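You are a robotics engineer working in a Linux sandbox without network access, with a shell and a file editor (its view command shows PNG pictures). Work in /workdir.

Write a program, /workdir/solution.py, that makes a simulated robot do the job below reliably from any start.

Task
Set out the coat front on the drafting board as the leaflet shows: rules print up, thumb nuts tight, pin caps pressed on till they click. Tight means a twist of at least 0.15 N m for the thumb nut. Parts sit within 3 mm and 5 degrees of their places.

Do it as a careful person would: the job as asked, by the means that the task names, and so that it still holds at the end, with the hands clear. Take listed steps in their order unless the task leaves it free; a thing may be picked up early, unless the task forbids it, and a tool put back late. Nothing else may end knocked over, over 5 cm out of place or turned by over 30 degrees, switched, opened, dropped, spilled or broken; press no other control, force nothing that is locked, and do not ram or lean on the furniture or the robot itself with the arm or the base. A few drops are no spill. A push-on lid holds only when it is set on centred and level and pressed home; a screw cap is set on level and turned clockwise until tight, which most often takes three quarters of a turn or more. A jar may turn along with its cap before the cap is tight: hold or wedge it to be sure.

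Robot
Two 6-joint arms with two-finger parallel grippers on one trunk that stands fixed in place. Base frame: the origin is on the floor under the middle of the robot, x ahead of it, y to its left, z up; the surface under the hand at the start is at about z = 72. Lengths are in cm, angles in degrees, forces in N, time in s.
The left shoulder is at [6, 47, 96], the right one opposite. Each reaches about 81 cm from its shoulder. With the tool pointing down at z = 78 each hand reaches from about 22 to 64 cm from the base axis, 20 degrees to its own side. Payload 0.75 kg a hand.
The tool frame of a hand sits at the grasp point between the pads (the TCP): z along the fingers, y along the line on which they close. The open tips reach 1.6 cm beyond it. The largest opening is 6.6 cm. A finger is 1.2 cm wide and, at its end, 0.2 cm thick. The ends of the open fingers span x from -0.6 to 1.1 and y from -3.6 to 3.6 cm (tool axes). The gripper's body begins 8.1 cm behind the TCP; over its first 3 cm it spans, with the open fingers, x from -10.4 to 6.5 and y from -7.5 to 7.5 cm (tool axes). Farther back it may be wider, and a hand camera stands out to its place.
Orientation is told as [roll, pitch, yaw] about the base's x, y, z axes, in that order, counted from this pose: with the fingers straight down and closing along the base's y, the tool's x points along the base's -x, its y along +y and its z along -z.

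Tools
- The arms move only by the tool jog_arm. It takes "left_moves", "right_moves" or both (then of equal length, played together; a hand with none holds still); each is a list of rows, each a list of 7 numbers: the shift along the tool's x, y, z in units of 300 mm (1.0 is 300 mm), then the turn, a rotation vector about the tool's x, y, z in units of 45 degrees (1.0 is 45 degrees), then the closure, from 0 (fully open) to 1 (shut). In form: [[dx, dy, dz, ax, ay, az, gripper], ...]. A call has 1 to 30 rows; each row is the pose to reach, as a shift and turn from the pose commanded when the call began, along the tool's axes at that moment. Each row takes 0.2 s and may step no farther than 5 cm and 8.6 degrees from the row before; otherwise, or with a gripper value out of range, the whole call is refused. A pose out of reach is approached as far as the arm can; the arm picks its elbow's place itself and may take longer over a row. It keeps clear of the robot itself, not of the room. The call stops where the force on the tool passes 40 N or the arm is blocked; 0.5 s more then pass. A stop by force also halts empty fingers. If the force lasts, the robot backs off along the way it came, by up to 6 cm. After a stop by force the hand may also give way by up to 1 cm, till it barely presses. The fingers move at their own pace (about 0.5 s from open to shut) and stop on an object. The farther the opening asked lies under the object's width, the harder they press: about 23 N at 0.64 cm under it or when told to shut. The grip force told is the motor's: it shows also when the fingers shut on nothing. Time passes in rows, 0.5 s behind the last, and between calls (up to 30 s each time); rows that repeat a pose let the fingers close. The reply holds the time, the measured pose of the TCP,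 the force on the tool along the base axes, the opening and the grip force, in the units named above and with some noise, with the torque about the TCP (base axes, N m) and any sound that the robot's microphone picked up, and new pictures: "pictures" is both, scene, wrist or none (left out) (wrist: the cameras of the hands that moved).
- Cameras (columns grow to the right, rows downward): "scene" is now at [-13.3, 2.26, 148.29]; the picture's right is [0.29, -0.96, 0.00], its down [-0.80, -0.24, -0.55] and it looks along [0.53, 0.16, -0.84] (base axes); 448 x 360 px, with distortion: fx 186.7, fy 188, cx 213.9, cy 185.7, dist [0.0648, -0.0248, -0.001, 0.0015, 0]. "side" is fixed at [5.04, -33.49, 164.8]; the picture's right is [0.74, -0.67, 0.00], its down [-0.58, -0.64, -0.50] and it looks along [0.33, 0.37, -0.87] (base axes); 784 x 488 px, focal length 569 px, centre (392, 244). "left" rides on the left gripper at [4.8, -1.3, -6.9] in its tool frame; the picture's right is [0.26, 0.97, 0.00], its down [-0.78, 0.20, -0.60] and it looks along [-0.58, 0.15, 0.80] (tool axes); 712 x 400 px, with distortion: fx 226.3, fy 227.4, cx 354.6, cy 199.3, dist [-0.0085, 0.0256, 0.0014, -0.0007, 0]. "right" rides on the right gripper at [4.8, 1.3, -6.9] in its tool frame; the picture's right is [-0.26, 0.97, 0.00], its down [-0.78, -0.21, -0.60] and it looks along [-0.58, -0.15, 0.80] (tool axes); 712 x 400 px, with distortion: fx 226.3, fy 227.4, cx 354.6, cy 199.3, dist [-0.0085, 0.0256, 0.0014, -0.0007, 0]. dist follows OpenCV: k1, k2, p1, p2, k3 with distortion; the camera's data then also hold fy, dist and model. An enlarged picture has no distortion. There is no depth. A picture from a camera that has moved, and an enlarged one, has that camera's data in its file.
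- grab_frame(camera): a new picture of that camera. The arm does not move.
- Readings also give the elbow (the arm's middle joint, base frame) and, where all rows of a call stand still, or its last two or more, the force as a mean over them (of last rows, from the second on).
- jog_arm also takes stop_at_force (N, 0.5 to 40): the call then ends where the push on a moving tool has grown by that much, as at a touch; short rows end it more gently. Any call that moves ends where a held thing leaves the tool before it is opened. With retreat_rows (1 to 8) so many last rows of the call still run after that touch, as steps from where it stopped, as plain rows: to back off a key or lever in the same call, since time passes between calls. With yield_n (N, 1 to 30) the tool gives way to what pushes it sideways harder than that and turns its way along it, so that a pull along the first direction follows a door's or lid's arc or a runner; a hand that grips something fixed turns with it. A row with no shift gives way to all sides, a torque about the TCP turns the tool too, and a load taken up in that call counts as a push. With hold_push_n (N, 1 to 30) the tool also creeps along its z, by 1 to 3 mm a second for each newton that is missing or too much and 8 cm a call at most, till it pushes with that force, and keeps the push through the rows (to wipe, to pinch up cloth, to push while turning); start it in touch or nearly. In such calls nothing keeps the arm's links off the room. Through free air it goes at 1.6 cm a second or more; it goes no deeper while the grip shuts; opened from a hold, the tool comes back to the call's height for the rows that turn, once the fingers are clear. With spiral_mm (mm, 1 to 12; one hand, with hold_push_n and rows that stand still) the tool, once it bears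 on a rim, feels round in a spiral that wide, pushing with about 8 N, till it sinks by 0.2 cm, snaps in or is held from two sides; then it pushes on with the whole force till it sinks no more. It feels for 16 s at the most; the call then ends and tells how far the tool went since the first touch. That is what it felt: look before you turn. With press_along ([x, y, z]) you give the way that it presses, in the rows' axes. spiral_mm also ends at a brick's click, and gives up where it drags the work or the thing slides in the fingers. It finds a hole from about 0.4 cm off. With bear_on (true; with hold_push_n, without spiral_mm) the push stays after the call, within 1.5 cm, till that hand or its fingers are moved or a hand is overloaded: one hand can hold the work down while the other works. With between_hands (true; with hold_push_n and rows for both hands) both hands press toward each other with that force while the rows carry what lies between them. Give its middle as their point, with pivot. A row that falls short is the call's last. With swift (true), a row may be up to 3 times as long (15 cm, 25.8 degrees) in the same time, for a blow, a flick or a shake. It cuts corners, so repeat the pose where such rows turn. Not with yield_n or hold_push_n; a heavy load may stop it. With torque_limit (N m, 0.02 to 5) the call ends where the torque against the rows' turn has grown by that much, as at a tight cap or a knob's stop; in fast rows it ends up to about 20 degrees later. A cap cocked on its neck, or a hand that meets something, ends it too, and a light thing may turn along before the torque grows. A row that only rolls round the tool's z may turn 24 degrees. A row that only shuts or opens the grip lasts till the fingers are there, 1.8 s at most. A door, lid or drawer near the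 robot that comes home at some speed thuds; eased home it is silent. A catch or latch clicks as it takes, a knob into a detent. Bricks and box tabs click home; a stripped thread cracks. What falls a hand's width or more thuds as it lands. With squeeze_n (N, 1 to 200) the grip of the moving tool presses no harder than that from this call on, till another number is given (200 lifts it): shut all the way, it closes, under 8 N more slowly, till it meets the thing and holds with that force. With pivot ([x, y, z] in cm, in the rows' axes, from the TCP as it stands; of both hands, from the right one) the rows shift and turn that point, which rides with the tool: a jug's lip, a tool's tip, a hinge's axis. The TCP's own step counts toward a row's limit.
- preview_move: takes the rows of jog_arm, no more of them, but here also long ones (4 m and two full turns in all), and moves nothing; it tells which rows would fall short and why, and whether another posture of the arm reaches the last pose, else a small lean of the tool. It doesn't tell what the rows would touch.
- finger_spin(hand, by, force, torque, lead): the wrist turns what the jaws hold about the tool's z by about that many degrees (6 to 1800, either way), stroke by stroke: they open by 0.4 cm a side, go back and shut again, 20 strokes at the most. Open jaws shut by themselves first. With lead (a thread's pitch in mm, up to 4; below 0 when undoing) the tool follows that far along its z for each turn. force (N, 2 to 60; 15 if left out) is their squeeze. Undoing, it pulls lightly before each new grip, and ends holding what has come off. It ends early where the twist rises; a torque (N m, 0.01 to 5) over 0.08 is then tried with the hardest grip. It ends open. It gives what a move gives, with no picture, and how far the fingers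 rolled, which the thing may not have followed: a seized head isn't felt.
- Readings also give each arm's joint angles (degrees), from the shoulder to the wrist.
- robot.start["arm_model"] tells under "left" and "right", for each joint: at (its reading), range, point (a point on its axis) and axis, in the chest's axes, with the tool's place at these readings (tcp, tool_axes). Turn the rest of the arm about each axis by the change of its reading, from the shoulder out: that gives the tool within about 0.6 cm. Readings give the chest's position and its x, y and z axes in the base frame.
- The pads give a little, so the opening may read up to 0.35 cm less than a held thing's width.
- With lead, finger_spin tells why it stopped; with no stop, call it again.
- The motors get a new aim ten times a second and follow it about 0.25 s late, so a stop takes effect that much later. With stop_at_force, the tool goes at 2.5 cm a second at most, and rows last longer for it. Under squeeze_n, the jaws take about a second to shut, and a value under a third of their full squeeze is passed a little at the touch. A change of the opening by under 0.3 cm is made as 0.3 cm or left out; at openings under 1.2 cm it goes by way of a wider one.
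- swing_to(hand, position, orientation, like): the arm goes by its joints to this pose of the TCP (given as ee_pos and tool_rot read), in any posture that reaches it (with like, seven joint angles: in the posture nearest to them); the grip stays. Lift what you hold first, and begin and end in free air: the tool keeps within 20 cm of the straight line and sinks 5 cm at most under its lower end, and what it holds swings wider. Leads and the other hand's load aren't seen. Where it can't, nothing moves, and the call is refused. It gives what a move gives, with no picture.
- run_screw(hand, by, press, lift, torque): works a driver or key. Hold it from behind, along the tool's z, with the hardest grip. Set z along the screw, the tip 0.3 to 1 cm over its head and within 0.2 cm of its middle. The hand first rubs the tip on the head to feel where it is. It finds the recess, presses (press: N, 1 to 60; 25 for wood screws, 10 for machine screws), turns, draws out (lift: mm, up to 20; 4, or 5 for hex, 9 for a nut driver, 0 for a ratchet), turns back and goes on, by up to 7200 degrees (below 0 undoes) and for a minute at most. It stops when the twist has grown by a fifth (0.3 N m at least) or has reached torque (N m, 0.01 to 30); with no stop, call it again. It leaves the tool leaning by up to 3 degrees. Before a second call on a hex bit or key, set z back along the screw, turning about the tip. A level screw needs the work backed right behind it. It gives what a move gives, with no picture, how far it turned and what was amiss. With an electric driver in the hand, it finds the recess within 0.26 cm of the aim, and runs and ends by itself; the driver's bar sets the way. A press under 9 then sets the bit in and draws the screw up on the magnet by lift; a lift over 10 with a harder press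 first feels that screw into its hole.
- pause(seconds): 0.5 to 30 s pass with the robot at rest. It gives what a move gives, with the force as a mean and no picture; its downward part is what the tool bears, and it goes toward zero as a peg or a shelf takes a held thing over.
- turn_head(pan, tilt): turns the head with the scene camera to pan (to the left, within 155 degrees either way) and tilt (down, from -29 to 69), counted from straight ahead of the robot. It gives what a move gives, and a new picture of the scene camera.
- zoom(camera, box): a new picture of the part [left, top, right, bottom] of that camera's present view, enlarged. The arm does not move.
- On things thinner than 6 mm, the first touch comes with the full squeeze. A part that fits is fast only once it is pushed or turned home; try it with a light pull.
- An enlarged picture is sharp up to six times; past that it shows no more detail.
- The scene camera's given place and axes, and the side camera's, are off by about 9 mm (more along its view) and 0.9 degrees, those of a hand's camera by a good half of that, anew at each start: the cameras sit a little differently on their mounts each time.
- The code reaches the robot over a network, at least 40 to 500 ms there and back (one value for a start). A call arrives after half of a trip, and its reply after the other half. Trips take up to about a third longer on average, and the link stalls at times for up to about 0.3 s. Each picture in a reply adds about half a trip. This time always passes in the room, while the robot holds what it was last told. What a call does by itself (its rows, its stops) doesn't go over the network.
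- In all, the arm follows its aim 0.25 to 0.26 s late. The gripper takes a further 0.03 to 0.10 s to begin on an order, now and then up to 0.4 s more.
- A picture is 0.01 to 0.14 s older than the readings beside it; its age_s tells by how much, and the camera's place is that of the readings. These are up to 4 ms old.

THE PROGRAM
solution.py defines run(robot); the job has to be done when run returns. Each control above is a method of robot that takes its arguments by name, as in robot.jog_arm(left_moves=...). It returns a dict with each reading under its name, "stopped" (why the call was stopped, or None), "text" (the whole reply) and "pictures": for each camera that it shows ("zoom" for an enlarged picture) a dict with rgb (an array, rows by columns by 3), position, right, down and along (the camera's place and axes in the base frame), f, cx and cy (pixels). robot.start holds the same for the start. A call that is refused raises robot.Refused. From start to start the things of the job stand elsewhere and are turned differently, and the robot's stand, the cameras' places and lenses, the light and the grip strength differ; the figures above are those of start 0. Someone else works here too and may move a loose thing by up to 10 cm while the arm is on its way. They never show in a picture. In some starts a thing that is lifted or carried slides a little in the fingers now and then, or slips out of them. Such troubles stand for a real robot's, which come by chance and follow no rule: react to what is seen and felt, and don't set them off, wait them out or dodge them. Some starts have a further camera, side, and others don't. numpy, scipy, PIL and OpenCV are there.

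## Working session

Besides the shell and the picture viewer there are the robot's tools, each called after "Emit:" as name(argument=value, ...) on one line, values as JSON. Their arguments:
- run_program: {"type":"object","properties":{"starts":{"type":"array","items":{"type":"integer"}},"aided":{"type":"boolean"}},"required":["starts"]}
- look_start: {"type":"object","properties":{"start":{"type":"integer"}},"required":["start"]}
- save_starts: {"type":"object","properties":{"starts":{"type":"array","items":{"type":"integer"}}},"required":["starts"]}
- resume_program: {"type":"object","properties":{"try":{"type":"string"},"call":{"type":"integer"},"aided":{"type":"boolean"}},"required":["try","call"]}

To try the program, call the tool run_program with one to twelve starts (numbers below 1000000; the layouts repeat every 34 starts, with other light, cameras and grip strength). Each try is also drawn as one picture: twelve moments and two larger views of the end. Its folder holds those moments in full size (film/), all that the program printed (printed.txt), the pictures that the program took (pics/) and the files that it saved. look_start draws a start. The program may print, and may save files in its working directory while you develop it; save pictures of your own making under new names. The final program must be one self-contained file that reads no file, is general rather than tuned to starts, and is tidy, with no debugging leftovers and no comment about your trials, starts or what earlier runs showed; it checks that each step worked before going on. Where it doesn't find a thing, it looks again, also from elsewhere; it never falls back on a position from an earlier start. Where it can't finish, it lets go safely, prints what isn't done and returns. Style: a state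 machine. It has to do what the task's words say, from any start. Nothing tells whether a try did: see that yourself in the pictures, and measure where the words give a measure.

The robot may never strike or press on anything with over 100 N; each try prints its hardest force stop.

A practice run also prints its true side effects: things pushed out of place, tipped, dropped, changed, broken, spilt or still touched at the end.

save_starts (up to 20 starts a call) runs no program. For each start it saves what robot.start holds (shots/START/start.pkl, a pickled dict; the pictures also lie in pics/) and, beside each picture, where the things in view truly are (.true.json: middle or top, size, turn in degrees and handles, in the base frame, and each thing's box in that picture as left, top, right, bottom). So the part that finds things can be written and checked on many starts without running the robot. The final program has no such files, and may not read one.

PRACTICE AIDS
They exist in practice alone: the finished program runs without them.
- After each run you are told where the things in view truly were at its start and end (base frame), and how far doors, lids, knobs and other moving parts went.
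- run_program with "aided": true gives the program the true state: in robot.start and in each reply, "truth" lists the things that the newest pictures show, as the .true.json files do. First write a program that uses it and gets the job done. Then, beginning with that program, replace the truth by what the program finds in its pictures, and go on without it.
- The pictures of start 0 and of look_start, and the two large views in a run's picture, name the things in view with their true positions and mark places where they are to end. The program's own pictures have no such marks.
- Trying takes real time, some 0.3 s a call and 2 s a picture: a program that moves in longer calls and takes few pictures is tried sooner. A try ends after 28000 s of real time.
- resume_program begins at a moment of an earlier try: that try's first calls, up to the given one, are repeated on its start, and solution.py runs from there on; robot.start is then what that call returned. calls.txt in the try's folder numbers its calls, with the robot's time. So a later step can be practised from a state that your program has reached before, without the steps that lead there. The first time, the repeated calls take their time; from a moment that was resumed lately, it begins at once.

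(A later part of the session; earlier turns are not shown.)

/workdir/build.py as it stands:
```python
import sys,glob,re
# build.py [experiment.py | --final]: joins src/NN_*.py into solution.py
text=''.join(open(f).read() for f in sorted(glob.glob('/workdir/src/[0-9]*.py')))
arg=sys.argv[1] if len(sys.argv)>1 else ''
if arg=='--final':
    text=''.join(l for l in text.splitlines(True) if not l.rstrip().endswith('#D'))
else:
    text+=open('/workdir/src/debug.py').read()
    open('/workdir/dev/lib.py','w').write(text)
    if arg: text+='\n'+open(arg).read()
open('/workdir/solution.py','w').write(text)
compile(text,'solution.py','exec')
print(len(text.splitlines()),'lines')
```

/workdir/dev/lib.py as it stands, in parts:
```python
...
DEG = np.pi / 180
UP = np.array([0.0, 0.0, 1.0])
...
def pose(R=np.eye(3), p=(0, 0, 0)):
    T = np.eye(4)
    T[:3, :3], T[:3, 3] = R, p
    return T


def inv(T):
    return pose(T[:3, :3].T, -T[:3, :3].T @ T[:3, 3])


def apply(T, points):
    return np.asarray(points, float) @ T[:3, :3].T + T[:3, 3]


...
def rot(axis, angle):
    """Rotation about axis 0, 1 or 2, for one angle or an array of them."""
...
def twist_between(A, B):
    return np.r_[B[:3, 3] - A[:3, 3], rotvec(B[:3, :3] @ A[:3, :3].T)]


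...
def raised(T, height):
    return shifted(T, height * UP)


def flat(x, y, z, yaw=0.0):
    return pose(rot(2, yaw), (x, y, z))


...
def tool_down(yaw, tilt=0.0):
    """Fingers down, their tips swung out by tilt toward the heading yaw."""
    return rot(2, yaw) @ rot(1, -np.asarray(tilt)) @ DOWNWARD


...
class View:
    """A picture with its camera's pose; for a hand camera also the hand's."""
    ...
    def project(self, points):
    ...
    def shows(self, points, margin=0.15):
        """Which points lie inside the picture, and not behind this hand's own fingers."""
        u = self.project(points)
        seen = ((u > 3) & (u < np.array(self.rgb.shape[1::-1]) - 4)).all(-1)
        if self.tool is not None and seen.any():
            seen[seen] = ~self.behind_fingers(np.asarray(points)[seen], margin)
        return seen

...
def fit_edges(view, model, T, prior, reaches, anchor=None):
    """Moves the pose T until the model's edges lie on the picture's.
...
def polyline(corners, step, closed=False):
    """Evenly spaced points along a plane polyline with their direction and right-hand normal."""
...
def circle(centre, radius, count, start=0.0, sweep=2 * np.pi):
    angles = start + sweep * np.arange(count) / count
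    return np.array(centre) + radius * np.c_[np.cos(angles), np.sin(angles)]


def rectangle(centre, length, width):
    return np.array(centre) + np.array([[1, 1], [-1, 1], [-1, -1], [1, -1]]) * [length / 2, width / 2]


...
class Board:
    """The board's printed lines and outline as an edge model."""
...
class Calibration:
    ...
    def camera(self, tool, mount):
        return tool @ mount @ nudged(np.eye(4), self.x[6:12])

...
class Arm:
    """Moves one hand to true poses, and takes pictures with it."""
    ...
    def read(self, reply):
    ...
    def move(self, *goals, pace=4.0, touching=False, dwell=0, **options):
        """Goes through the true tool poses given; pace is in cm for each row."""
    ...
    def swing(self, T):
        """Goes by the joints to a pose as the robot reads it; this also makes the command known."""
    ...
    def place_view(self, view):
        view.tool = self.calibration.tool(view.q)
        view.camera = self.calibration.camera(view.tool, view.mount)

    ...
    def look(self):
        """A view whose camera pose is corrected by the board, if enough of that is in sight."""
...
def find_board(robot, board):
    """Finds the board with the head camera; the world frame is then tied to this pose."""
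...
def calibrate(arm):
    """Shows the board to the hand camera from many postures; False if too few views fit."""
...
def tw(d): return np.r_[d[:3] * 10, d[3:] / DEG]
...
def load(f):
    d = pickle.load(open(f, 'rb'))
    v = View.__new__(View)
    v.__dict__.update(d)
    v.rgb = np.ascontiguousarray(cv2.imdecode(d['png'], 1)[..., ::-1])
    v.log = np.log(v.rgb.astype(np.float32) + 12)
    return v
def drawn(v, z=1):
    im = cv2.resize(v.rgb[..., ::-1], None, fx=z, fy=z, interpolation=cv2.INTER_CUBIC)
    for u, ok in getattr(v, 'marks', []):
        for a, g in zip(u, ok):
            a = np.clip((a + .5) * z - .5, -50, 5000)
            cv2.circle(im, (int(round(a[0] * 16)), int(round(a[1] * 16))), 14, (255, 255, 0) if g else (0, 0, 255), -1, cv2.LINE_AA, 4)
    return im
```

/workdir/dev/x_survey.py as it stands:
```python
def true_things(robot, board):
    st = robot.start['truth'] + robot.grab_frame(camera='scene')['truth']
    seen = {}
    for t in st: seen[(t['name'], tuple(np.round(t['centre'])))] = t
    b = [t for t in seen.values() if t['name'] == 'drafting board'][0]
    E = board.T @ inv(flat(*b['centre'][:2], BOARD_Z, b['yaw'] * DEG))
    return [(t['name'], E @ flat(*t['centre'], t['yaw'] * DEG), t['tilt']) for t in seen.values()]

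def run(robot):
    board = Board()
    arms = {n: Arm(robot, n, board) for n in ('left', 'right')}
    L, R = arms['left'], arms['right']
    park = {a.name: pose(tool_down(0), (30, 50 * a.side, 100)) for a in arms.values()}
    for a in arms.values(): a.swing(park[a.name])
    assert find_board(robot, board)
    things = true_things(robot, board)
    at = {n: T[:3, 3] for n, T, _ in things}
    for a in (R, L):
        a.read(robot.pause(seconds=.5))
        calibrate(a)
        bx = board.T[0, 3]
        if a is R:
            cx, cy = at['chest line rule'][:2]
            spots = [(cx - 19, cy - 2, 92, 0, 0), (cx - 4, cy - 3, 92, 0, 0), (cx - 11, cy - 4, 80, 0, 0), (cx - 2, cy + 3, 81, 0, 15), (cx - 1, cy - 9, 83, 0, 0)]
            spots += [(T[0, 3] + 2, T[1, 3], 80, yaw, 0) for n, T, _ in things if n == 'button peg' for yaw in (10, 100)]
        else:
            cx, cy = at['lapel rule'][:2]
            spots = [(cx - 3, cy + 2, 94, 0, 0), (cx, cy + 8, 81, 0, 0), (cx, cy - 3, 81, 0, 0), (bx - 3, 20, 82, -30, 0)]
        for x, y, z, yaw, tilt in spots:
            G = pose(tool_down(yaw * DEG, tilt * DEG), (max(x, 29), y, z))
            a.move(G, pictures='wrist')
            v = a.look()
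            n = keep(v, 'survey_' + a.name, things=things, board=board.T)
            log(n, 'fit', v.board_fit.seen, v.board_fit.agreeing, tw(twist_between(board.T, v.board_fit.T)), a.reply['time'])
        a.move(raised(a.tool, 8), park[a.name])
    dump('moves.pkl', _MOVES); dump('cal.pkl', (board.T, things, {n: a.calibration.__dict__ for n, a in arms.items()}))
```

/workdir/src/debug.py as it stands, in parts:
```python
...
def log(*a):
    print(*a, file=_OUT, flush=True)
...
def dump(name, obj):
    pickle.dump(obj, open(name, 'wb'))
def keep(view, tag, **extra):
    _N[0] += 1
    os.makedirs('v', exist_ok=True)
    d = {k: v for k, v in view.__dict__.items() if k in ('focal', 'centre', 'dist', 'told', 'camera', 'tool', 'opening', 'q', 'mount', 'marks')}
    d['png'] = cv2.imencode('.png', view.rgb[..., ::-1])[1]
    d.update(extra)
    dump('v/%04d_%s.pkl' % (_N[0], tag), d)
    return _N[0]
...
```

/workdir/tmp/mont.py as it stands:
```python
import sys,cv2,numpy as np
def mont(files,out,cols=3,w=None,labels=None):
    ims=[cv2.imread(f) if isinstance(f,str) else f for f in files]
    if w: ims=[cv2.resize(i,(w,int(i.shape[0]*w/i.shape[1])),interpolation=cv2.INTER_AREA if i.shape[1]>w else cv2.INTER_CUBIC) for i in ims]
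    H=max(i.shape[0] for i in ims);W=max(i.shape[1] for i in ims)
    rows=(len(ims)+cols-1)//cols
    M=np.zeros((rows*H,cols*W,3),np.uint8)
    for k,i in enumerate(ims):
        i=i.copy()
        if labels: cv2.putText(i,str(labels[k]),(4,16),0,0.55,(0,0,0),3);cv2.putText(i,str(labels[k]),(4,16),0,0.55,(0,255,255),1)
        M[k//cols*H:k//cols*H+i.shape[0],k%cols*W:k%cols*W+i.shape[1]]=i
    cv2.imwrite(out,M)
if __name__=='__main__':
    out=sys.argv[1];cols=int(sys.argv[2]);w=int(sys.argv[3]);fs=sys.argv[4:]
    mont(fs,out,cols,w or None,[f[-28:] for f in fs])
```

View /workdir/tmp/m1.png

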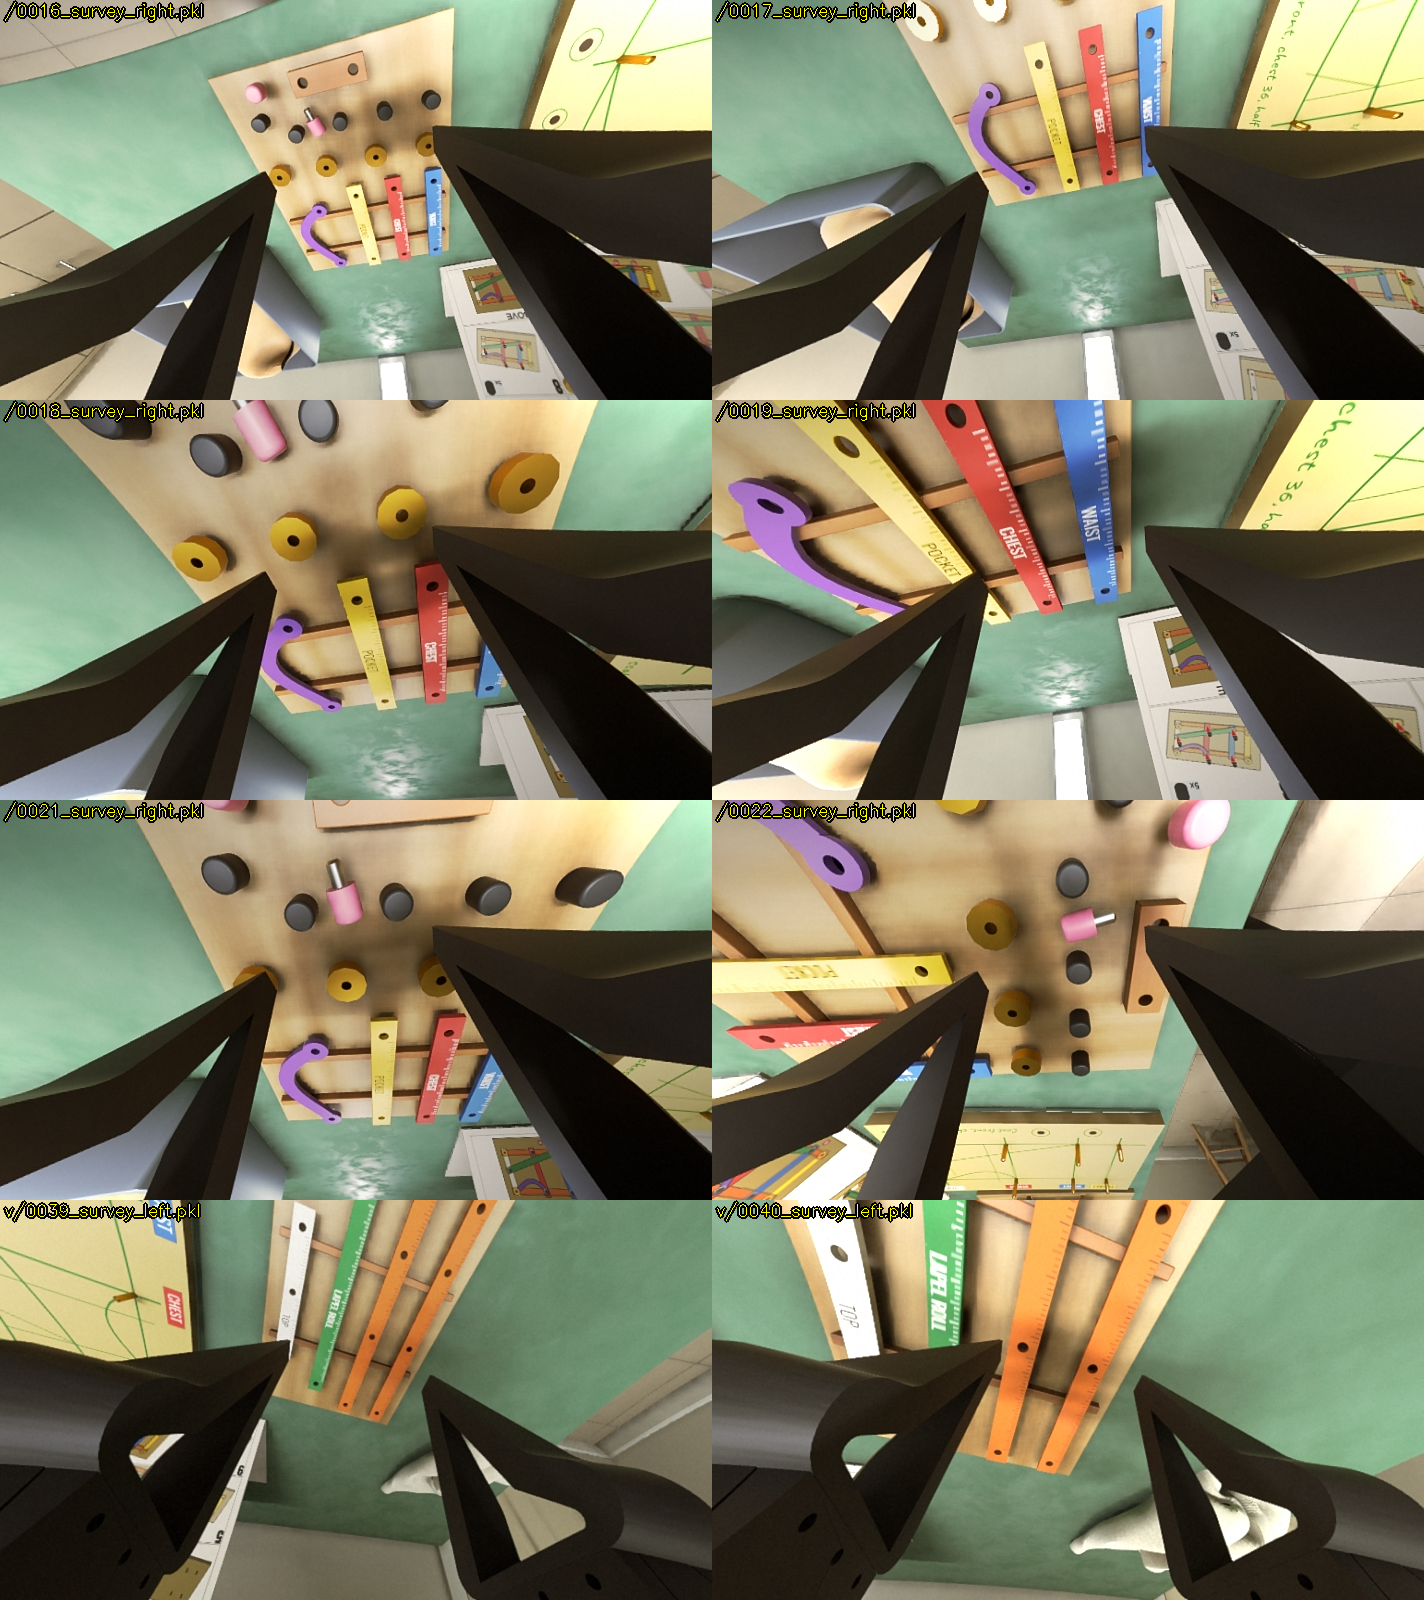

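```bash
cd /workdir && cat > src/50_parts.py <<'E'


# ----------------------------------------------------------------------------
# What the parts look like. A part's frame: middle of its underside, z up
# ----------------------------------------------------------------------------

class Shape:
    """An edge model with a colour: log red and log blue over green, which sheen pales."""
    OUTLINE, CREASE, HOLE, BARE = range(4)

    def __init__(self, name, chroma, palest, levels=(0, 9)):
        self.name, self.chroma, self.palest, self.levels = name, np.array(chroma, np.float32), palest, levels

    def likeness(self, logs):
        chroma, level = logs[..., ::2] - logs[..., 1:2], logs.mean(-1)
        share = np.clip(chroma @ self.chroma / (self.chroma @ self.chroma + 1e-9), self.palest, 1.5)
        off = ((chroma - share[..., None] * self.chroma) ** 2).sum(-1) + (level - np.clip(level, *self.levels)) ** 2
        return np.exp(-off / (2 * (0.08 + 0.08 * share * np.linalg.norm(self.chroma)) ** 2)) * np.minimum(0.3 + share, 1) ** 2

    def image(self, view):
        return view.log

    def score(self, profiles, at, kinds, scale):
        logs = cv2.blur(profiles, (3, 1))
        level, like = np.exp(logs), self.likeness(logs)
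        bright = level.mean(-1)
        step = np.linalg.norm(level[:, at - 2] - level[:, at + 2], axis=-1) / (bright[:, 12:-12].max(1)[:, None] + 30)
        inside, outside = np.maximum(like[:, at - 4], like[:, at - 7]), like[:, at + 5]
        member = np.minimum(inside * 3, 1)
        darker = np.clip(3 * (1 - bright[:, at + 3] / bright[:, at - 3]), 0, 1)
        gate = np.choose(kinds[:, None], [member * np.clip(1.25 - outside / (inside + 0.02), 0.1, 1),
                                          member * 0.6, member * darker, np.full(inside.shape, 0.5)])
        return step, np.clip((step - 0.04) / 0.2, 0, 1) * gate


class Plate(Shape):
    """A flat rule with holes."""
    height = 0.5

    def __init__(self, name, outline, holes, *colour):
        super().__init__(name, *colour)
        self.outline, self.holes = np.array(outline), np.c_[holes, np.zeros((len(holes), 2))]
        self.rim = polyline(outline, 0.3, True)
        self.bores = np.vstack([polyline(circle(hole[:2], 0.355, 12, 0, -2 * np.pi), 1, True) for hole in self.holes])

    def edges(self, view, T):
        top, bottom = (view.project(apply(T, self.rim[:, :3] + z * UP)) for z in (self.height, 0))
        facing = ((apply(inv(T), view.camera[:3, 3]) - self.rim[:, :3]) * self.rim[:, 6:]).sum(1) > 0
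        run = view.project(apply(T, self.rim[:, :3] + 0.01 * self.rim[:, 3:6])) - bottom
        depth = np.abs(((top - bottom) * run[:, ::-1]) @ [1, -1]) / (np.linalg.norm(run, axis=1) + 1e-9)
        deep = facing & (depth > 3)
        groups = [(self.rim[~facing], 1, self.OUTLINE), (self.rim[facing & ~deep], 0.5, self.OUTLINE),
                  (self.rim[deep], 0, self.OUTLINE), (self.rim[deep], 1, self.CREASE), (self.bores, 1, self.HOLE)]
        return visible(view, T, [(rows + np.r_[0, 0, share * self.height, np.zeros(6)], kind) for rows, share, kind in groups])

    def paint(self, mask, view, T):
        for z in (0, self.height):
            fill(mask, view.project(apply(T, self.rim[:, :3] + z * UP)))

    def guesses(self, view, centre, half):
        """Poses within half of centre at which the colour matches the outline; best first."""
        scale, size = 3, int(3 * np.abs(self.outline).max() + 6)
        plan, points = likeness_plan(self, view, centre + self.height * UP, half + size / scale, scale)
        found = []
        for yaw in np.arange(0, 180 if self.symmetric else 360, 4) * DEG:
            drawing = np.zeros((2 * size + 1, 2 * size + 1), np.float32)
            fill(drawing, (self.outline @ rot(2, yaw)[:2, :2].T * scale)[:, ::-1] + size)
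            around = cv2.dilate(drawing, np.ones((5, 5))) - drawing
            match = cv2.matchTemplate(plan, drawing / drawing.sum() - 0.8 * around / around.sum(), cv2.TM_CCORR)
            found += [(value, yaw, points[row + size, column + size]) for value, row, column in peaks(match, 2, 5)]
        result = []
        for value, yaw, point in sorted(found, key=lambda entry: -entry[0]):
            if value > 0.06 and all(np.linalg.norm(point - T[:3, 3]) > 2.5 for T in result):
                result.append(flat(*point[:2], centre[2], yaw))
        return result[:4] + [T @ flat(0, 0, 0, np.pi) for T in result[:4] if self.symmetric and self.lopsided]

    @property
    def symmetric(self):
        return len(self.outline) == 4

    @property
    def lopsided(self):
        return abs(self.holes[:, 0].sum()) > 0.1


class Round(Shape):
    """A turned part: convex pieces, each given by its profile of (radius, z); the first has the colour."""

    def __init__(self, name, profiles, face, *colour):
        super().__init__(name, *colour)
        self.pieces = [np.vstack([np.c_[circle((0, 0), r, 32), np.full(32, z)] for r, z in profile]) for profile in profiles]
        self.radius, self.height = self.pieces[0][:, 0].max(), self.pieces[0][:, 2].max()
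        self.middle = (self.pieces[0][:, 2].min() + self.height) / 2
        self.face = [(polyline(circle((0, 0), abs(r), 24, 0, np.sign(r) * 2 * np.pi), 1, True) + np.r_[0, 0, self.height, np.zeros(6)],
                      self.CREASE if r > 0 else self.HOLE) for r in face]

    def hulls(self, view, T):
        for piece in self.pieces:
            pixels = view.project(apply(T, piece)).astype(np.float32)
            order = cv2.convexHull(pixels, returnPoints=False).ravel()
            yield piece[order], pixels[order]

    def edges(self, view, T):
        hulls, groups = list(self.hulls(view, T)), []

        def depth_in(hull, rows):
            return np.array([cv2.pointPolygonTest(hull, tuple(u), True) for u in view.project(apply(T, rows[:, :3]))])

        for k, (corners, _) in enumerate(hulls):
            steps = np.roll(corners, -1, 0) - corners
            ends = np.cumsum(np.linalg.norm(steps, axis=1))
            marks = np.arange(0.07, ends[-1], 0.14)
            at = np.searchsorted(ends, marks)
            along = steps[at] / np.linalg.norm(steps[at], axis=1, keepdims=True)
            points = corners[at] + steps[at] - along * (ends[at] - marks)[:, None]
            rows = np.c_[points, along, points - corners.mean(0)]
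            for _, other in hulls[:k] + hulls[k + 1:]:
                rows = rows[depth_in(other, rows) < -1.5]
            groups.append((rows, self.BARE if k else self.OUTLINE))
        if apply(inv(T), view.camera[:3, 3])[2] > self.height + 1:
            groups += [(rows[depth_in(hulls[0][1], rows) > 3], kind) for rows, kind in self.face]
        return visible(view, T, groups)

    def paint(self, mask, view, T):
        for _, pixels in self.hulls(view, T):
            fill(mask, pixels)

    def spots(self, view, centre, half):
        """Middles of round patches of the colour within half of centre; best first."""
        scale = 5
        plan, points = likeness_plan(self, view, centre + self.middle * UP, half, scale)
        blob = cv2.GaussianBlur(plan, (0, 0), 0.55 * self.radius * scale) - cv2.GaussianBlur(plan, (0, 0), 1.5 * self.radius * scale)
        return [points[row, column] for value, row, column in peaks(blob, 12, int(1.6 * self.radius * scale)) if value > 0.07]

    def guesses(self, view, centre, half):
        return [flat(*point - self.middle * UP) for point in self.spots(view, centre, half)]


def visible(view, T, groups):
    """Edge points in sight as fit_edges takes them, from groups of (rows, kind)."""
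    rows = np.vstack([group for group, _ in groups])
    kinds = np.concatenate([np.full(len(group), kind) for group, kind in groups])
    seen = view.shows(apply(T, rows[:, :3]))
    return rows[seen, :3], rows[seen, 3:6], rows[seen, 6:], kinds[seen]


def fill(mask, pixels):
    cv2.fillPoly(mask, [np.round(np.clip(pixels, -3000, 3000) * 16).astype(np.int32)], 1, shift=4)


def peaks(image, count, apart):
    image = image.copy()
    for _ in range(count):
        row, column = np.unravel_index(image.argmax(), image.shape)
        yield image[row, column], row, column
        cv2.circle(image, (int(column), int(row)), apart, -1, -1)


def likeness_plan(shape, view, centre, half, scale):
    """Seen from above, how like the shape's colour each point is; 0 where it is out of sight."""
    logs, points = view.plan(view.log, centre, half, scale)
    coarse = points[::3, ::3]
    seen = view.shows(coarse.reshape(-1, 3), 0.3).reshape(coarse.shape[:2]).astype(np.float32)
    return (shape.likeness(logs) * cv2.resize(seen, logs.shape[:2])).astype(np.float32), points


def armhole_outline():
    t = np.linspace(0, 1, 60)[:, None]
    spine = (1 - t) ** 3 * [-5.7, 0] + 3 * t * (1 - t) * ((1 - t) * [-2.17, -6.9] + t * [2.73, -1.15]) + t ** 3 * [5.7, 0]
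    mask = np.zeros((700, 1600), np.uint8)
    for centre, radius in [(point, 0.7) for point in spine] + [(spine[0], 1.05), (spine[-1], 1.05)]:
        cv2.circle(mask, tuple(np.round((centre + [8, 5]) * 100).astype(int).tolist()), round(radius * 100), 1, -1)
    contour = cv2.findContours(mask, cv2.RETR_EXTERNAL, cv2.CHAIN_APPROX_NONE)[0][0]
    return cv2.approxPolyDP(contour, 1.6, True)[::-1, 0] / 100 - [8, 5], spine


def straight(name, length, holes, *colour):
    return Plate(name, rectangle((0, 0), length, 2.0), holes, *colour)


LONG = straight('long rule', 28.8, [-13, -7.6, 1.6, 13], (0.59, -0.70), 0.65)
TOP_RULE = straight('top rule', 16.2, [-6.5, -0.4, 6.5], (0, 0), 1, (5.2, 9))
CHEST_RULE = straight('chest rule', 16.2, [-6.5, 6.5], (0.85, -0.11), 0.4)
WAIST_RULE = straight('waist rule', 16.2, [-6.5, 6.5], (-0.42, 0.36), 0.4)
POCKET_RULE = straight('pocket rule', 16.2, [-6.5, 6.5], (0.09, -0.85), 0.3)
LAPEL = straight('lapel rule', 23.9, [-10.74, 10.74], (-0.6, -0.48), 0.6)
ARMHOLE = Plate('armhole template', armhole_outline()[0], [-5.7, 5.7], (0.36, 0.62), 0.25)
NUT = Round('thumb nut', [[(1.28, 0.5), (1.28, 1.5)]], [1.28, -0.3], (0.27, -1.15), 0.5)
CAP = Round('pin cap', [[(0.8, 0), (0.8, 1.5), (0.65, 1.7)]], [], (0, 0), 1, (3.0, 4.6))
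PEG = Round('button peg', [[(0.8, 1.2), (0.8, 2.85), (0.68, 3.0)], [(0.3, 0), (0.4, 0.15), (0.4, 1.2)]], [], (0.45, 0.2), 0.22)
E
python3 build.py && cat > tmp/d1.py <<'E'
import sys,glob,os
os.environ['OFFLINE']='1'
sys.path[:0]=['dev','tmp']
from lib import *
from mont import mont
SH={'long drafting rule':LONG,'top line rule':TOP_RULE,'chest line rule':CHEST_RULE,'waist line rule':WAIST_RULE,'pocket line rule':POCKET_RULE,'lapel rule':LAPEL,'armhole template':ARMHOLE,'thumb nut':NUT,'pin cap':CAP,'button peg':PEG}
def prior(): return np.diag(np.r_[2,2,.3,1*DEG,1*DEG,10*DEG]**-2.)
ims=[];labs=[]
for s in sys.argv[2:]:
  fs=sorted(glob.glob(f'runs/013_start{s}/v/*survey*'))
  for i in eval(sys.argv[1]):
    v=load(fs[i]); marks=[]
    right='right' in fs[i]
    c=np.array([v.camera[0,3]+10,v.camera[1,3],0])
    for n,sh in SH.items():
        if (sh in (LONG,TOP_RULE,LAPEL))==right: continue
        t=time.time()
        gs=sh.guesses(v,c+UP*(73.6 if isinstance(sh,Plate) else 72.8),22)
        t=time.time()-t
        for g in gs:
            v.marks=[]
            f=fit_edges(v,sh,g,prior(),(10,5,3,2))
            tr=[T for m,T,_ in v.things if m==n]
            d=min((twist_between(T,f.T@flat(0,0,sh.height/2)) for T in tr),key=lambda d:np.linalg.norm(d[:3])) if tr else np.zeros(6)
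            if f.share>.35: print(s,i,n,f.seen,'%.2f'%f.share,tw(d),'%.2fs'%t)
            if f.share>.5: marks+=v.marks
    v.marks=marks; ims.append(drawn(v,1)); labs.append(f'{s} {i}')
mont(ims,'tmp/m1.png',2,None,labs)
E
python3 tmp/d1.py "(0,1,3,9)" 2
```

```text
935 lines
2 0 chest line rule 146 0.98 [ 4.44 -0.23 -1.64 -0.01 -0.16  0.25] 0.03s
2 0 chest line rule 146 0.45 [-64.68   2.1   -0.33   0.07   0.19  -0.44] 0.03s
2 0 chest line rule 146 0.36 [-89.43   3.08  -0.61   0.54  -0.03 179.61] 0.03s
2 0 waist line rule 129 0.92 [ 1.5   0.53  0.6  -0.1   0.07  0.34] 0.02s
2 0 waist line rule 146 0.55 [  35.19   -0.71    1.44    0.06    0.04 -179.69] 0.02s
2 0 waist line rule 114 0.70 [-17.97   0.87   0.96   0.07   0.34   0.41] 0.02s
2 0 waist line rule 146 0.42 [  71.67   -1.75    1.97   -0.16    0.13 -179.43] 0.02s
2 0 pocket line rule 146 1.00 [ 5.1  -0.34 -1.97 -0.01 -0.4   0.33] 0.02s
2 0 pocket line rule 146 0.64 [-23.76   0.53  -1.77   0.03  -0.05   0.33] 0.02s
2 0 armhole template 151 0.99 [ 6.49 14.   -1.25  0.46 -0.3   0.56] 0.03s
2 0 armhole template 94 0.55 [-45.72 -40.59  -0.59   0.13   0.05  98.36] 0.03s
2 0 thumb nut 100 1.00 [  3.06  -0.27   0.49   0.01   0.13 -88.06] 0.01s
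2 0 thumb nut 91 0.97 [  3.08  -0.01   0.84   0.14   0.23 -87.12] 0.01s
2 0 thumb nut 100 0.99 [  1.55  -0.39   0.94  -0.16  -0.03 -87.96] 0.01s
2 0 thumb nut 101 0.39 [117.32  22.76   0.29  -0.03  -0.23 -83.13] 0.01s
2 0 thumb nut 56 0.98 [  1.64  -0.41   0.36   0.13  -0.01 -87.38] 0.01s
2 0 thumb nut 101 0.39 [ 97.32  25.15   1.89  -0.16  -0.22 -88.45] 0.01s
2 0 pin cap 57 0.74 [ -1.04 -95.93   1.27   0.14   0.03 -87.06] 0.01s
2 0 pin cap 57 0.67 [  1.87   0.12   0.51   0.01  -0.04 -87.62] 0.01s
2 0 pin cap 57 0.74 [  0.72 -47.96   0.03   0.08  -0.01 -89.48] 0.01s
2 0 pin cap 57 0.65 [  -0.07 -146.97    1.05    0.04   -0.    -87.61] 0.01s
2 0 button peg 52 0.77 [ 3.51  4.95  7.07  0.04 -0.2  81.52] 0.01s
2 0 button peg 52 0.83 [ 2.82  0.05 -1.03 -0.35 -0.11 84.32] 0.01s
2 0 button peg 61 0.38 [211.59 -30.78   8.42   0.15   0.23  79.37] 0.01s
2 0 button peg 60 0.47 [113.86 -31.93   7.87   0.22  -0.04  79.33] 0.01s
2 0 button peg 60 0.38 [113.2  -34.29   8.1    0.04  -0.06  78.86] 0.01s
2 0 button peg 51 0.61 [ 29.87 -10.47  -0.92  -0.03  -0.04  80.41] 0.01s
2 0 button peg 62 0.35 [163.51 -65.33   6.96   0.02  -0.07  78.  ] 0.01s
2 1 chest line rule 146 0.96 [ 2.45  0.03 -0.3   0.02 -0.36  0.3 ] 0.02s
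2 1 chest line rule 139 0.71 [-14.47   0.67  -3.44   0.07   0.26   0.39] 0.02s
2 1 chest line rule 146 0.55 [  51.8    -1.16   -2.12    0.53    0.12 -179.44] 0.02s
2 1 chest line rule 146 0.45 [  78.89   -1.86   -1.75    0.47    0.15 -179.51] 0.02s
2 1 waist line rule 86 0.76 [-63.62   1.67   3.39   0.24  -0.09   0.06] 0.02s
2 1 waist line rule 77 0.78 [ -17.59    0.29    3.23   -0.25    0.31 -179.76] 0.02s
2 1 pocket line rule 146 1.00 [ 3.33  0.11 -1.13 -0.08 -0.69  0.39] 0.02s
2 1 armhole template 151 1.00 [ 4.54 14.69 -0.44  0.53 -0.61  0.56] 0.03s
2 1 armhole template 105 0.50 [ 51.79 -43.06  -0.21  -0.2    0.21 -98.31] 0.03s
2 1 thumb nut 101 0.53 [183.    19.96   0.     0.09  -0.15 -86.96] 0.01s
2 1 thumb nut 98 0.50 [121.64  21.52  -1.92  -0.07  -0.09 -91.54] 0.01s
2 1 thumb nut 99 0.39 [141.59  22.38  -0.1   -0.48  -0.24 -94.77] 0.01s
2 1 pin cap 41 0.46 [ 189.91 -296.85    0.73    0.26   -0.08  -88.25] 0.01s
2 1 button peg 54 0.54 [116.04 -33.02   6.57  -0.33   0.08  79.96] 0.01s
2 3 chest line rule 135 0.93 [ 3.92 -1.39 -3.46  1.15 -1.99  1.01] 0.02s
2 3 chest line rule 153 0.42 [92.41 -4.53 -5.29  0.02 -0.41  0.51] 0.02s
2 3 waist line rule 113 1.00 [ 4.64  1.37 -2.24 -0.08 -0.29  0.26] 0.02s
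2 3 waist line rule 153 0.46 [  79.05   -0.77   -1.99    0.82    0.28 -179.7 ] 0.02s
2 3 pocket line rule 154 0.93 [ 3.65 -0.74 -0.93 -0.22 -0.67  0.77] 0.02s
2 3 pocket line rule 111 0.92 [ -55.49    0.49   -1.59    0.13   -0.38 -179.65] 0.02s
2 3 pocket line rule 133 0.91 [  -7.87   -0.94   -1.67    0.32   -0.59 -179.55] 0.02s
2 3 pocket line rule 134 0.59 [246.33 169.67  -1.4    0.    -0.37  11.59] 0.02s
2 3 armhole template 137 0.91 [ 3.77 16.45  1.32  0.31 -0.    0.37] 0.03s
2 3 armhole template 88 0.43 [ 27.23 -41.4    0.27   0.14   0.37 158.28] 0.03s
2 3 thumb nut 103 0.40 [118.05 -35.61   1.49   0.02   0.5  -83.67] 0.01s
2 3 thumb nut 64 0.61 [270.16  58.29   1.79   0.46  -0.22 -87.94] 0.01s
2 3 thumb nut 84 0.37 [359.64  73.68   2.59   0.24   0.13 -88.3 ] 0.01s
2 3 thumb nut 64 0.64 [268.8   58.01   2.37   0.42  -0.19 -88.4 ] 0.01s
2 9 long drafting rule 250 0.82 [   5.92    2.09   -6.94    0.53   -1.94 -179.98] 0.02s
2 9 long drafting rule 221 0.85 [   4.66    0.43   -5.11    0.87   -0.38 -179.97] 0.02s
2 9 long drafting rule 250 0.82 [ 5.92  2.09 -6.95 -1.23 -0.34  0.01] 0.02s
2 9 long drafting rule 218 0.99 [-2.2   0.3  -2.24 -0.31 -0.89 -0.04] 0.02s
2 9 top line rule 128 0.85 [  -9.68    0.19    0.04    0.66   -0.03 -179.78] 0.02s
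2 9 top line rule 123 0.99 [-1.75 -0.37 -0.19 -0.04 -0.1   0.12] 0.02s
2 9 top line rule 80 0.71 [-81.92   4.85  -0.51   0.03   0.09   0.16] 0.02s
2 9 lapel rule 167 1.00 [  -0.19   -0.87   -2.92   -0.01   -0.02 -179.81] 0.02s
2 9 lapel rule 198 0.48 [ 105.09   -7.63   -1.71    0.04    0.   -179.64] 0.02s
2 9 lapel rule 198 0.36 [137.3   -9.76  -1.87  -0.04  -0.37   0.23] 0.02s
```

View /workdir/tmp/m1.png

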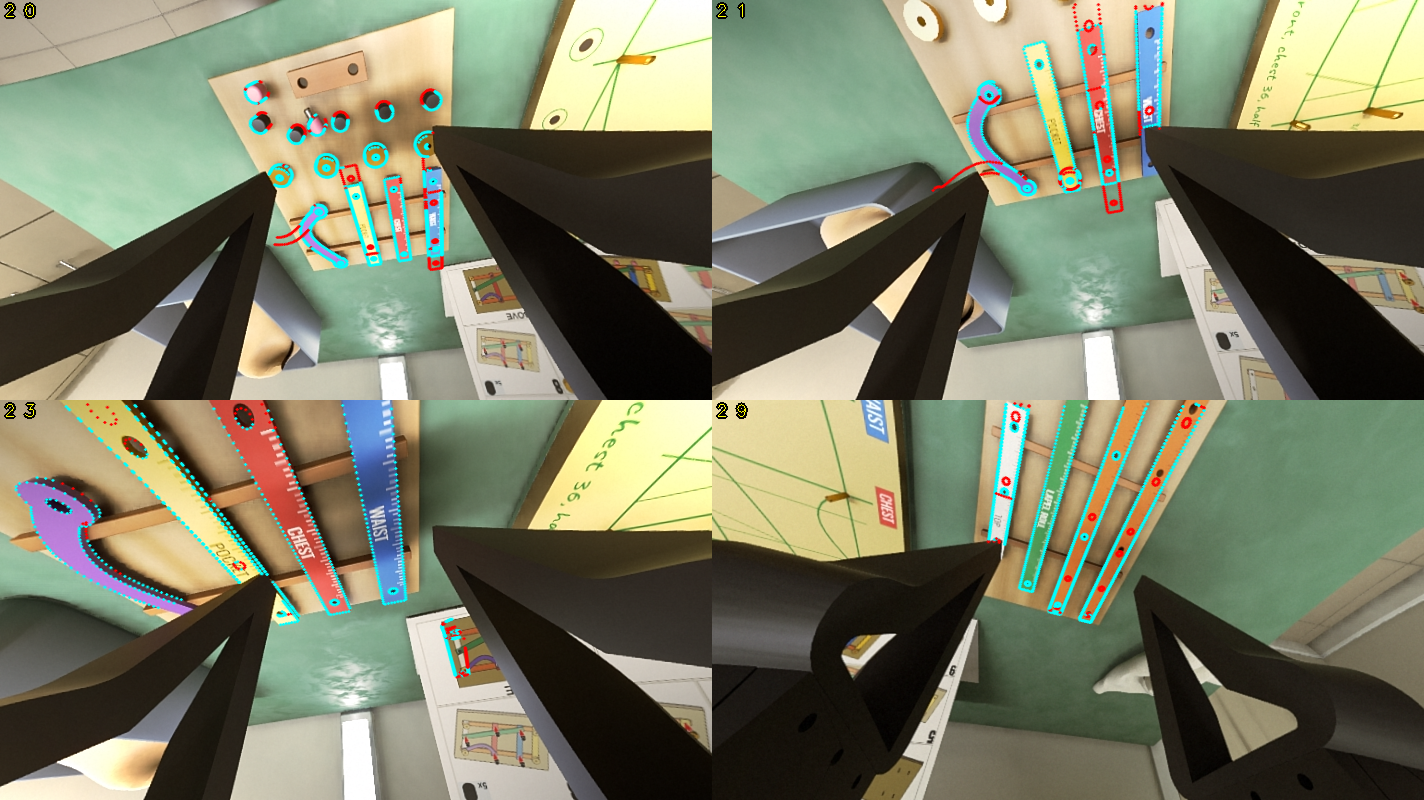

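```bash
cd /workdir && head -20 runs/013_start2/calls.txt | cut -c1-200; tail -3 runs/013_start2/calls.txt | cut -c1-300; cat >> src/debug.py <<'E'
class Counted:
    def __init__(self, robot):
        self._robot, self.start, self.Refused, self.n, self.last = robot, robot.start, robot.Refused, 0, robot.start
    def __getattr__(self, name):
        def call(**a):
            self.n += 1
            try: r = getattr(self._robot, name)(**a)
            except self.Refused as e:
                log('REFUSED', name, e); raise
            self.last = {k: r.get(k) for k in ('time', 'left_joint angles', 'right_joint angles')}
            t = r['text']
            _TEXT.write('#%d %s %s\n%s\n' % (self.n, name, {k: (len(v), np.round(v[-1], 4).tolist()) if k.endswith('_moves') else v for k, v in a.items()}, t)); _TEXT.flush()
            return r
        return call
_TEXT = open('text.txt', 'a') if not os.environ.get('OFFLINE') else None
def _key(r): return np.r_[r['time'], r['left_joint angles'], r['right_joint angles']]
def checkpoint(robot, state, tag=''):
    names = {id(v): k for k, v in globals().items() if isinstance(v, (type, Shape))}
    class P(pickle.Pickler):
        def persistent_id(self, o): return 'robot' if o is robot else ('drop' if isinstance(o, View) else names.get(id(o)))
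    os.makedirs('ck', exist_ok=True)
    with open('ck/%05d.pkl' % robot.n, 'wb') as f: P(f).dump(state)
    with open('ck/index.txt', 'a') as f: print(robot.n, *_key(robot.last), file=f)
    log('== checkpoint call', robot.n, 't', robot.last['time'], tag)
def restore(robot):
    import glob
    if robot.start['time'] < 1: return None
    best = (9e9,)
    for f in glob.glob('/workdir/runs/*/ck/index.txt'):
        for row in np.loadtxt(f, ndmin=2):
            best = min(best, (np.abs(row[1:] - _key(robot.start)).sum(), f, int(row[0])))
    log('restore', best)
    robot.n = best[2]
    return unpickle(best[1].replace('index.txt', '%05d.pkl' % best[2]), robot)
def unpickle(path, robot=None):
    class U(pickle.Unpickler):
        def persistent_load(self, k): return robot if k == 'robot' else None if k == 'drop' else globals()[k]
    return U(open(path, 'rb')).load()
E
cat > dev/x_base.py <<'E'
def prepare(robot):
    state = restore(robot)
    if state: return state
    board = Board()
    arms = {n: Arm(robot, n, board) for n in ('left', 'right')}
    for a in arms.values(): a.swing(parked(a))
    assert find_board(robot, board)
    things = true_things(robot, board)
    for a in arms.values():
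        a.read(robot.pause(seconds=.5))
        calibrate(a)
        a.move(raised(a.tool, 8), parked(a))
    state = dict(board=board, L=arms['left'], R=arms['right'], things=things)
    checkpoint(robot, state, 'calibrated')
    return state
def parked(a): return pose(tool_down(0), (30, 50 * a.side, 100))
def zoomed(arm, view, point, radius):
    u = view.project(point)
    r = max(radius * view.focal[0] / apply(inv(view.camera), point)[2], 33)
    lo, hi = np.maximum(u - r * np.array([1.3, 1]), 0), np.minimum(u + r * np.array([1.3, 1]), [712, 400])
    z = View(arm.robot.zoom(camera=arm.name, box=[int(x) for x in np.r_[lo, hi]])['pictures']['zoom'])
    z.q, z.opening, z.mount = view.q, view.opening, view.mount
    arm.place_view(z)
    return z
def aim(arm, point, yaw, tilt, dist):
    R = tool_down(yaw * DEG, tilt * DEG)
    return pose(R, point - R @ (np.array([4.8, -1.3 * arm.side, -6.9]) + dist * np.array([-0.3, 0.08 * arm.side, 0.95])))
E
cat dev/x_base.py - > dev/x1.py <<'E'
def run(robot):
    robot = Counted(robot)
    S = prepare(robot); L, R, board, things = S['L'], S['R'], S['board'], S['things']
    for name in ('button peg', 'pin cap', 'thumb nut'):
        for n, T, tilt in [t for t in things if t[0] == name][:2]:
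            for yaw, tl, d in ((45, 0, 14), (45, 45, 15), (100, 45, 15)):
                G = aim(R, T[:3, 3], yaw, tl, d)
                G[2, 3] = max(G[2, 3], 79 + tl / 20)
                R.move(G, pictures='wrist')
                v = R.look(); keep(v, 'w', things=things)
                z = zoomed(R, v, T[:3, 3], 2.2); log(keep(z, 'z', things=things, target=T), name, tilt, z.rgb.shape, z.focal, z.centre, tw(twist_between(v.told, z.told)))
    R.move(raised(R.tool, 8), parked(R))
E
python3 build.py dev/x1.py
```

```text
1 1.9 s swing_to
2 3.5 s swing_to
3 4.7 s turn_head
4 4.9 s zoom
5 5.2 s grab_frame
6 6.3 s pause
7 7.2 s jog_arm
8 11.5 s jog_arm
9 13.9 s jog_arm
10 17.6 s jog_arm
11 21.0 s jog_arm
12 24.8 s jog_arm
13 29.1 s jog_arm
14 33.7 s jog_arm
15 37.4 s jog_arm
16 42.8 s jog_arm
17 46.7 s jog_arm
18 50.6 s jog_arm
19 54.4 s jog_arm
20 58.8 s jog_arm
51 185.2 s jog_arm
52 187.3 s jog_arm
53 191.0 s jog_arm
1013 lines
```

Emit:
run_program(starts=[0,2,3], aided=true)

```text
start 0: the program crashed; ended at 5 s after 4 calls; force stops 0; side effects: none; picture: runs/014_start0/film.png
truly, at the start (base frame, cm): drafting board middle [42.4, 11.6, 74.2], turned 85.0 degrees; long drafting rule middle [44.5, 51.7, 73.8], turned -2.0 degrees; long drafting rule middle [44.2, 46.5, 73.8], turned -2.0 degrees; top line rule middle [43.8, 36.1, 73.8], turned -2.0 degrees; chest line rule middle [51.0, -16.0, 73.8], turned 0.0 degrees; waist line rule middle [51.0, -11.0, 73.8], turned 0.0 degrees; pocket line rule middle [51.0, -21.0, 73.8], turned 0.0 degrees; lapel rule middle [44.0, 41.3, 73.8], turned -2.0 degrees; armhole template middle [51.6, -28.1, 73.8], turned 0.0 degrees; button peg middle [30.1, -31.7, 74.3], turned 168.0 degrees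; button peg middle [27.5, -17.6, 73.5], turned 36.0 degrees; thumb nut middle [39.5, -11.5, 73.5], turned 90.0 degrees; thumb nut middle [39.5, -17.5, 73.5], turned 90.0 degrees; thumb nut middle [39.5, -23.5, 73.5], turned 90.0 degrees; thumb nut middle [40.9, -28.7, 73.5], turned -175.0 degrees; pin cap middle [34.8, -10.9, 73.6], turned 90.0 degrees
truly, at the end (base frame, cm): drafting board middle [42.4, 11.6, 74.2], turned 85.0 degrees; long drafting rule middle [44.5, 51.7, 73.8], turned -2.0 degrees; long drafting rule middle [44.2, 46.5, 73.8], turned -2.0 degrees; top line rule middle [43.8, 36.1, 73.8], turned -2.0 degrees; chest line rule middle [51.0, -16.0, 73.8], turned 0.0 degrees; waist line rule middle [51.0, -11.0, 73.8], turned 0.0 degrees; pocket line rule middle [51.0, -21.0, 73.8], turned 0.0 degrees; lapel rule middle [44.0, 41.3, 73.8], turned -2.0 degrees; armhole template middle [51.6, -28.1, 73.8], turned 0.0 degrees; button peg middle [30.1, -31.7, 74.3], turned 168.0 degrees; button peg middle [27.5, -17.6, 73.5], turned 36.0 degrees; thumb nut middle [39.5, -11.5, 73.5], turned 90.0 degrees; thumb nut middle [39.5, -17.5, 73.5], turned 90.0 degrees; thumb nut middle [39.5, -23.5, 73.5], turned 90.0 degrees; thumb nut middle [40.9, -28.7, 73.5], turned -175.0 degrees; pin cap middle [34.8, -10.9, 73.6], turned 90.0 degrees
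Traceback (most recent call last):
  File "solution.py", line 1004, in run
    S = prepare(robot); L, R, board, things = S['L'], S['R'], S['board'], S['things']
  File "solution.py", line 982, in prepare
    things = true_things(robot, board)
             ^^^^^^^^^^^
NameError: name 'true_things' is not defined

start 2: the program crashed; ended at 5 s after 4 calls; force stops 0; side effects: none; picture: runs/014_start2/film.png
truly, at the start (base frame, cm): drafting board middle [43.7, 12.3, 74.2], turned -6.0 degrees; long drafting rule middle [43.2, 51.2, 73.8], turned -4.0 degrees; long drafting rule middle [42.8, 46.0, 73.8], turned -4.0 degrees; top line rule middle [42.0, 35.6, 73.8], turned -4.0 degrees; chest line rule middle [50.7, -15.0, 73.8], turned -2.0 degrees; waist line rule middle [50.9, -10.1, 73.8], turned -2.0 degrees; pocket line rule middle [50.5, -20.0, 73.8], turned -2.0 degrees; lapel rule middle [42.4, 40.8, 73.8], turned -4.0 degrees; armhole template middle [50.8, -27.1, 73.8], turned -2.0 degrees; button peg middle [33.6, -21.7, 73.6], turned -79.0 degrees; button peg middle [29.3, -25.7, 74.3], turned -88.0 degrees; thumb nut middle [39.4, -10.1, 73.5], turned 88.0 degrees; thumb nut middle [39.2, -16.1, 73.5], turned 88.0 degrees; thumb nut middle [38.9, -22.1, 73.5], turned 88.0 degrees; thumb nut middle [38.7, -28.1, 73.5], turned 88.0 degrees; pin cap middle [34.7, -9.4, 73.6], turned 88.0 degrees
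truly, at the end (base frame, cm): drafting board middle [43.7, 12.3, 74.2], turned -6.0 degrees; long drafting rule middle [43.2, 51.2, 73.8], turned -4.0 degrees; long drafting rule middle [42.8, 46.0, 73.8], turned -4.0 degrees; top line rule middle [42.0, 35.6, 73.8], turned -4.0 degrees; chest line rule middle [50.7, -15.0, 73.8], turned -2.0 degrees; waist line rule middle [50.9, -10.1, 73.8], turned -2.0 degrees; pocket line rule middle [50.5, -20.0, 73.8], turned -2.0 degrees; lapel rule middle [42.4, 40.8, 73.8], turned -4.0 degrees; armhole template middle [50.8, -27.1, 73.8], turned -2.0 degrees; button peg middle [33.6, -21.7, 73.6], turned -79.0 degrees; button peg middle [29.3, -25.7, 74.3], turned -88.0 degrees; thumb nut middle [39.4, -10.1, 73.5], turned 88.0 degrees; thumb nut middle [39.2, -16.1, 73.5], turned 88.0 degrees; thumb nut middle [38.9, -22.1, 73.5], turned 88.0 degrees; thumb nut middle [38.7, -28.1, 73.5], turned 88.0 degrees; pin cap middle [34.7, -9.4, 73.6], turned 88.0 degrees
Traceback (most recent call last):
  File "solution.py", line 1004, in run
    S = prepare(robot); L, R, board, things = S['L'], S['R'], S['board'], S['things']
  File "solution.py", line 982, in prepare
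    things = true_things(robot, board)
             ^^^^^^^^^^^
NameError: name 'true_things' is not defined

start 3: the program crashed; ended at 5 s after 4 calls; force stops 0; side effects: none; picture: runs/014_start3/film.png
truly, at the start (base frame, cm): drafting board middle [45.5, 16.7, 74.2], turned -96.0 degrees; long drafting rule middle [44.8, 56.5, 73.8], turned -3.0 degrees; long drafting rule middle [44.6, 51.3, 73.8], turned -3.0 degrees; top line rule middle [44.1, 40.9, 73.8], turned -3.0 degrees; chest line rule middle [51.0, -11.0, 73.8], turned 0.0 degrees; waist line rule middle [51.0, -6.0, 73.8], turned 0.0 degrees; pocket line rule middle [51.0, -16.0, 73.8], turned 0.0 degrees; lapel rule middle [44.3, 46.1, 73.8], turned -3.0 degrees; armhole template middle [51.6, -23.1, 73.8], turned 0.0 degrees; button peg middle [27.5, -7.4, 73.5], turned 131.0 degrees; button peg middle [29.8, -33.7, 73.5], turned -63.0 degrees; thumb nut middle [39.5, -6.5, 73.5], turned 90.0 degrees; thumb nut middle [39.5, -12.5, 73.5], turned 90.0 degrees; thumb nut middle [39.5, -18.5, 73.5], turned 90.0 degrees; thumb nut middle [39.5, -24.5, 73.5], turned 90.0 degrees; pin cap middle [34.8, -5.9, 73.6], turned 90.0 degrees
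truly, at the end (base frame, cm): drafting board middle [45.5, 16.7, 74.2], turned -96.0 degrees; long drafting rule middle [44.8, 56.5, 73.8], turned -3.0 degrees; long drafting rule middle [44.6, 51.3, 73.8], turned -3.0 degrees; top line rule middle [44.1, 40.9, 73.8], turned -3.0 degrees; chest line rule middle [51.0, -11.0, 73.8], turned 0.0 degrees; waist line rule middle [51.0, -6.0, 73.8], turned 0.0 degrees; pocket line rule middle [51.0, -16.0, 73.8], turned 0.0 degrees; lapel rule middle [44.3, 46.1, 73.8], turned -3.0 degrees; armhole template middle [51.6, -23.1, 73.8], turned 0.0 degrees; button peg middle [27.5, -7.4, 73.5], turned 131.0 degrees; button peg middle [29.8, -33.7, 73.5], turned -63.0 degrees; thumb nut middle [39.5, -6.5, 73.5], turned 90.0 degrees; thumb nut middle [39.5, -12.5, 73.5], turned 90.0 degrees; thumb nut middle [39.5, -18.5, 73.5], turned 90.0 degrees; thumb nut middle [39.5, -24.5, 73.5], turned 90.0 degrees; pin cap middle [34.8, -5.9, 73.6], turned 90.0 degrees
Traceback (most recent call last):
  File "solution.py", line 1004, in run
    S = prepare(robot); L, R, board, things = S['L'], S['R'], S['board'], S['things']
  File "solution.py", line 982, in prepare
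    things = true_things(robot, board)
             ^^^^^^^^^^^
NameError: name 'true_things' is not defined
```

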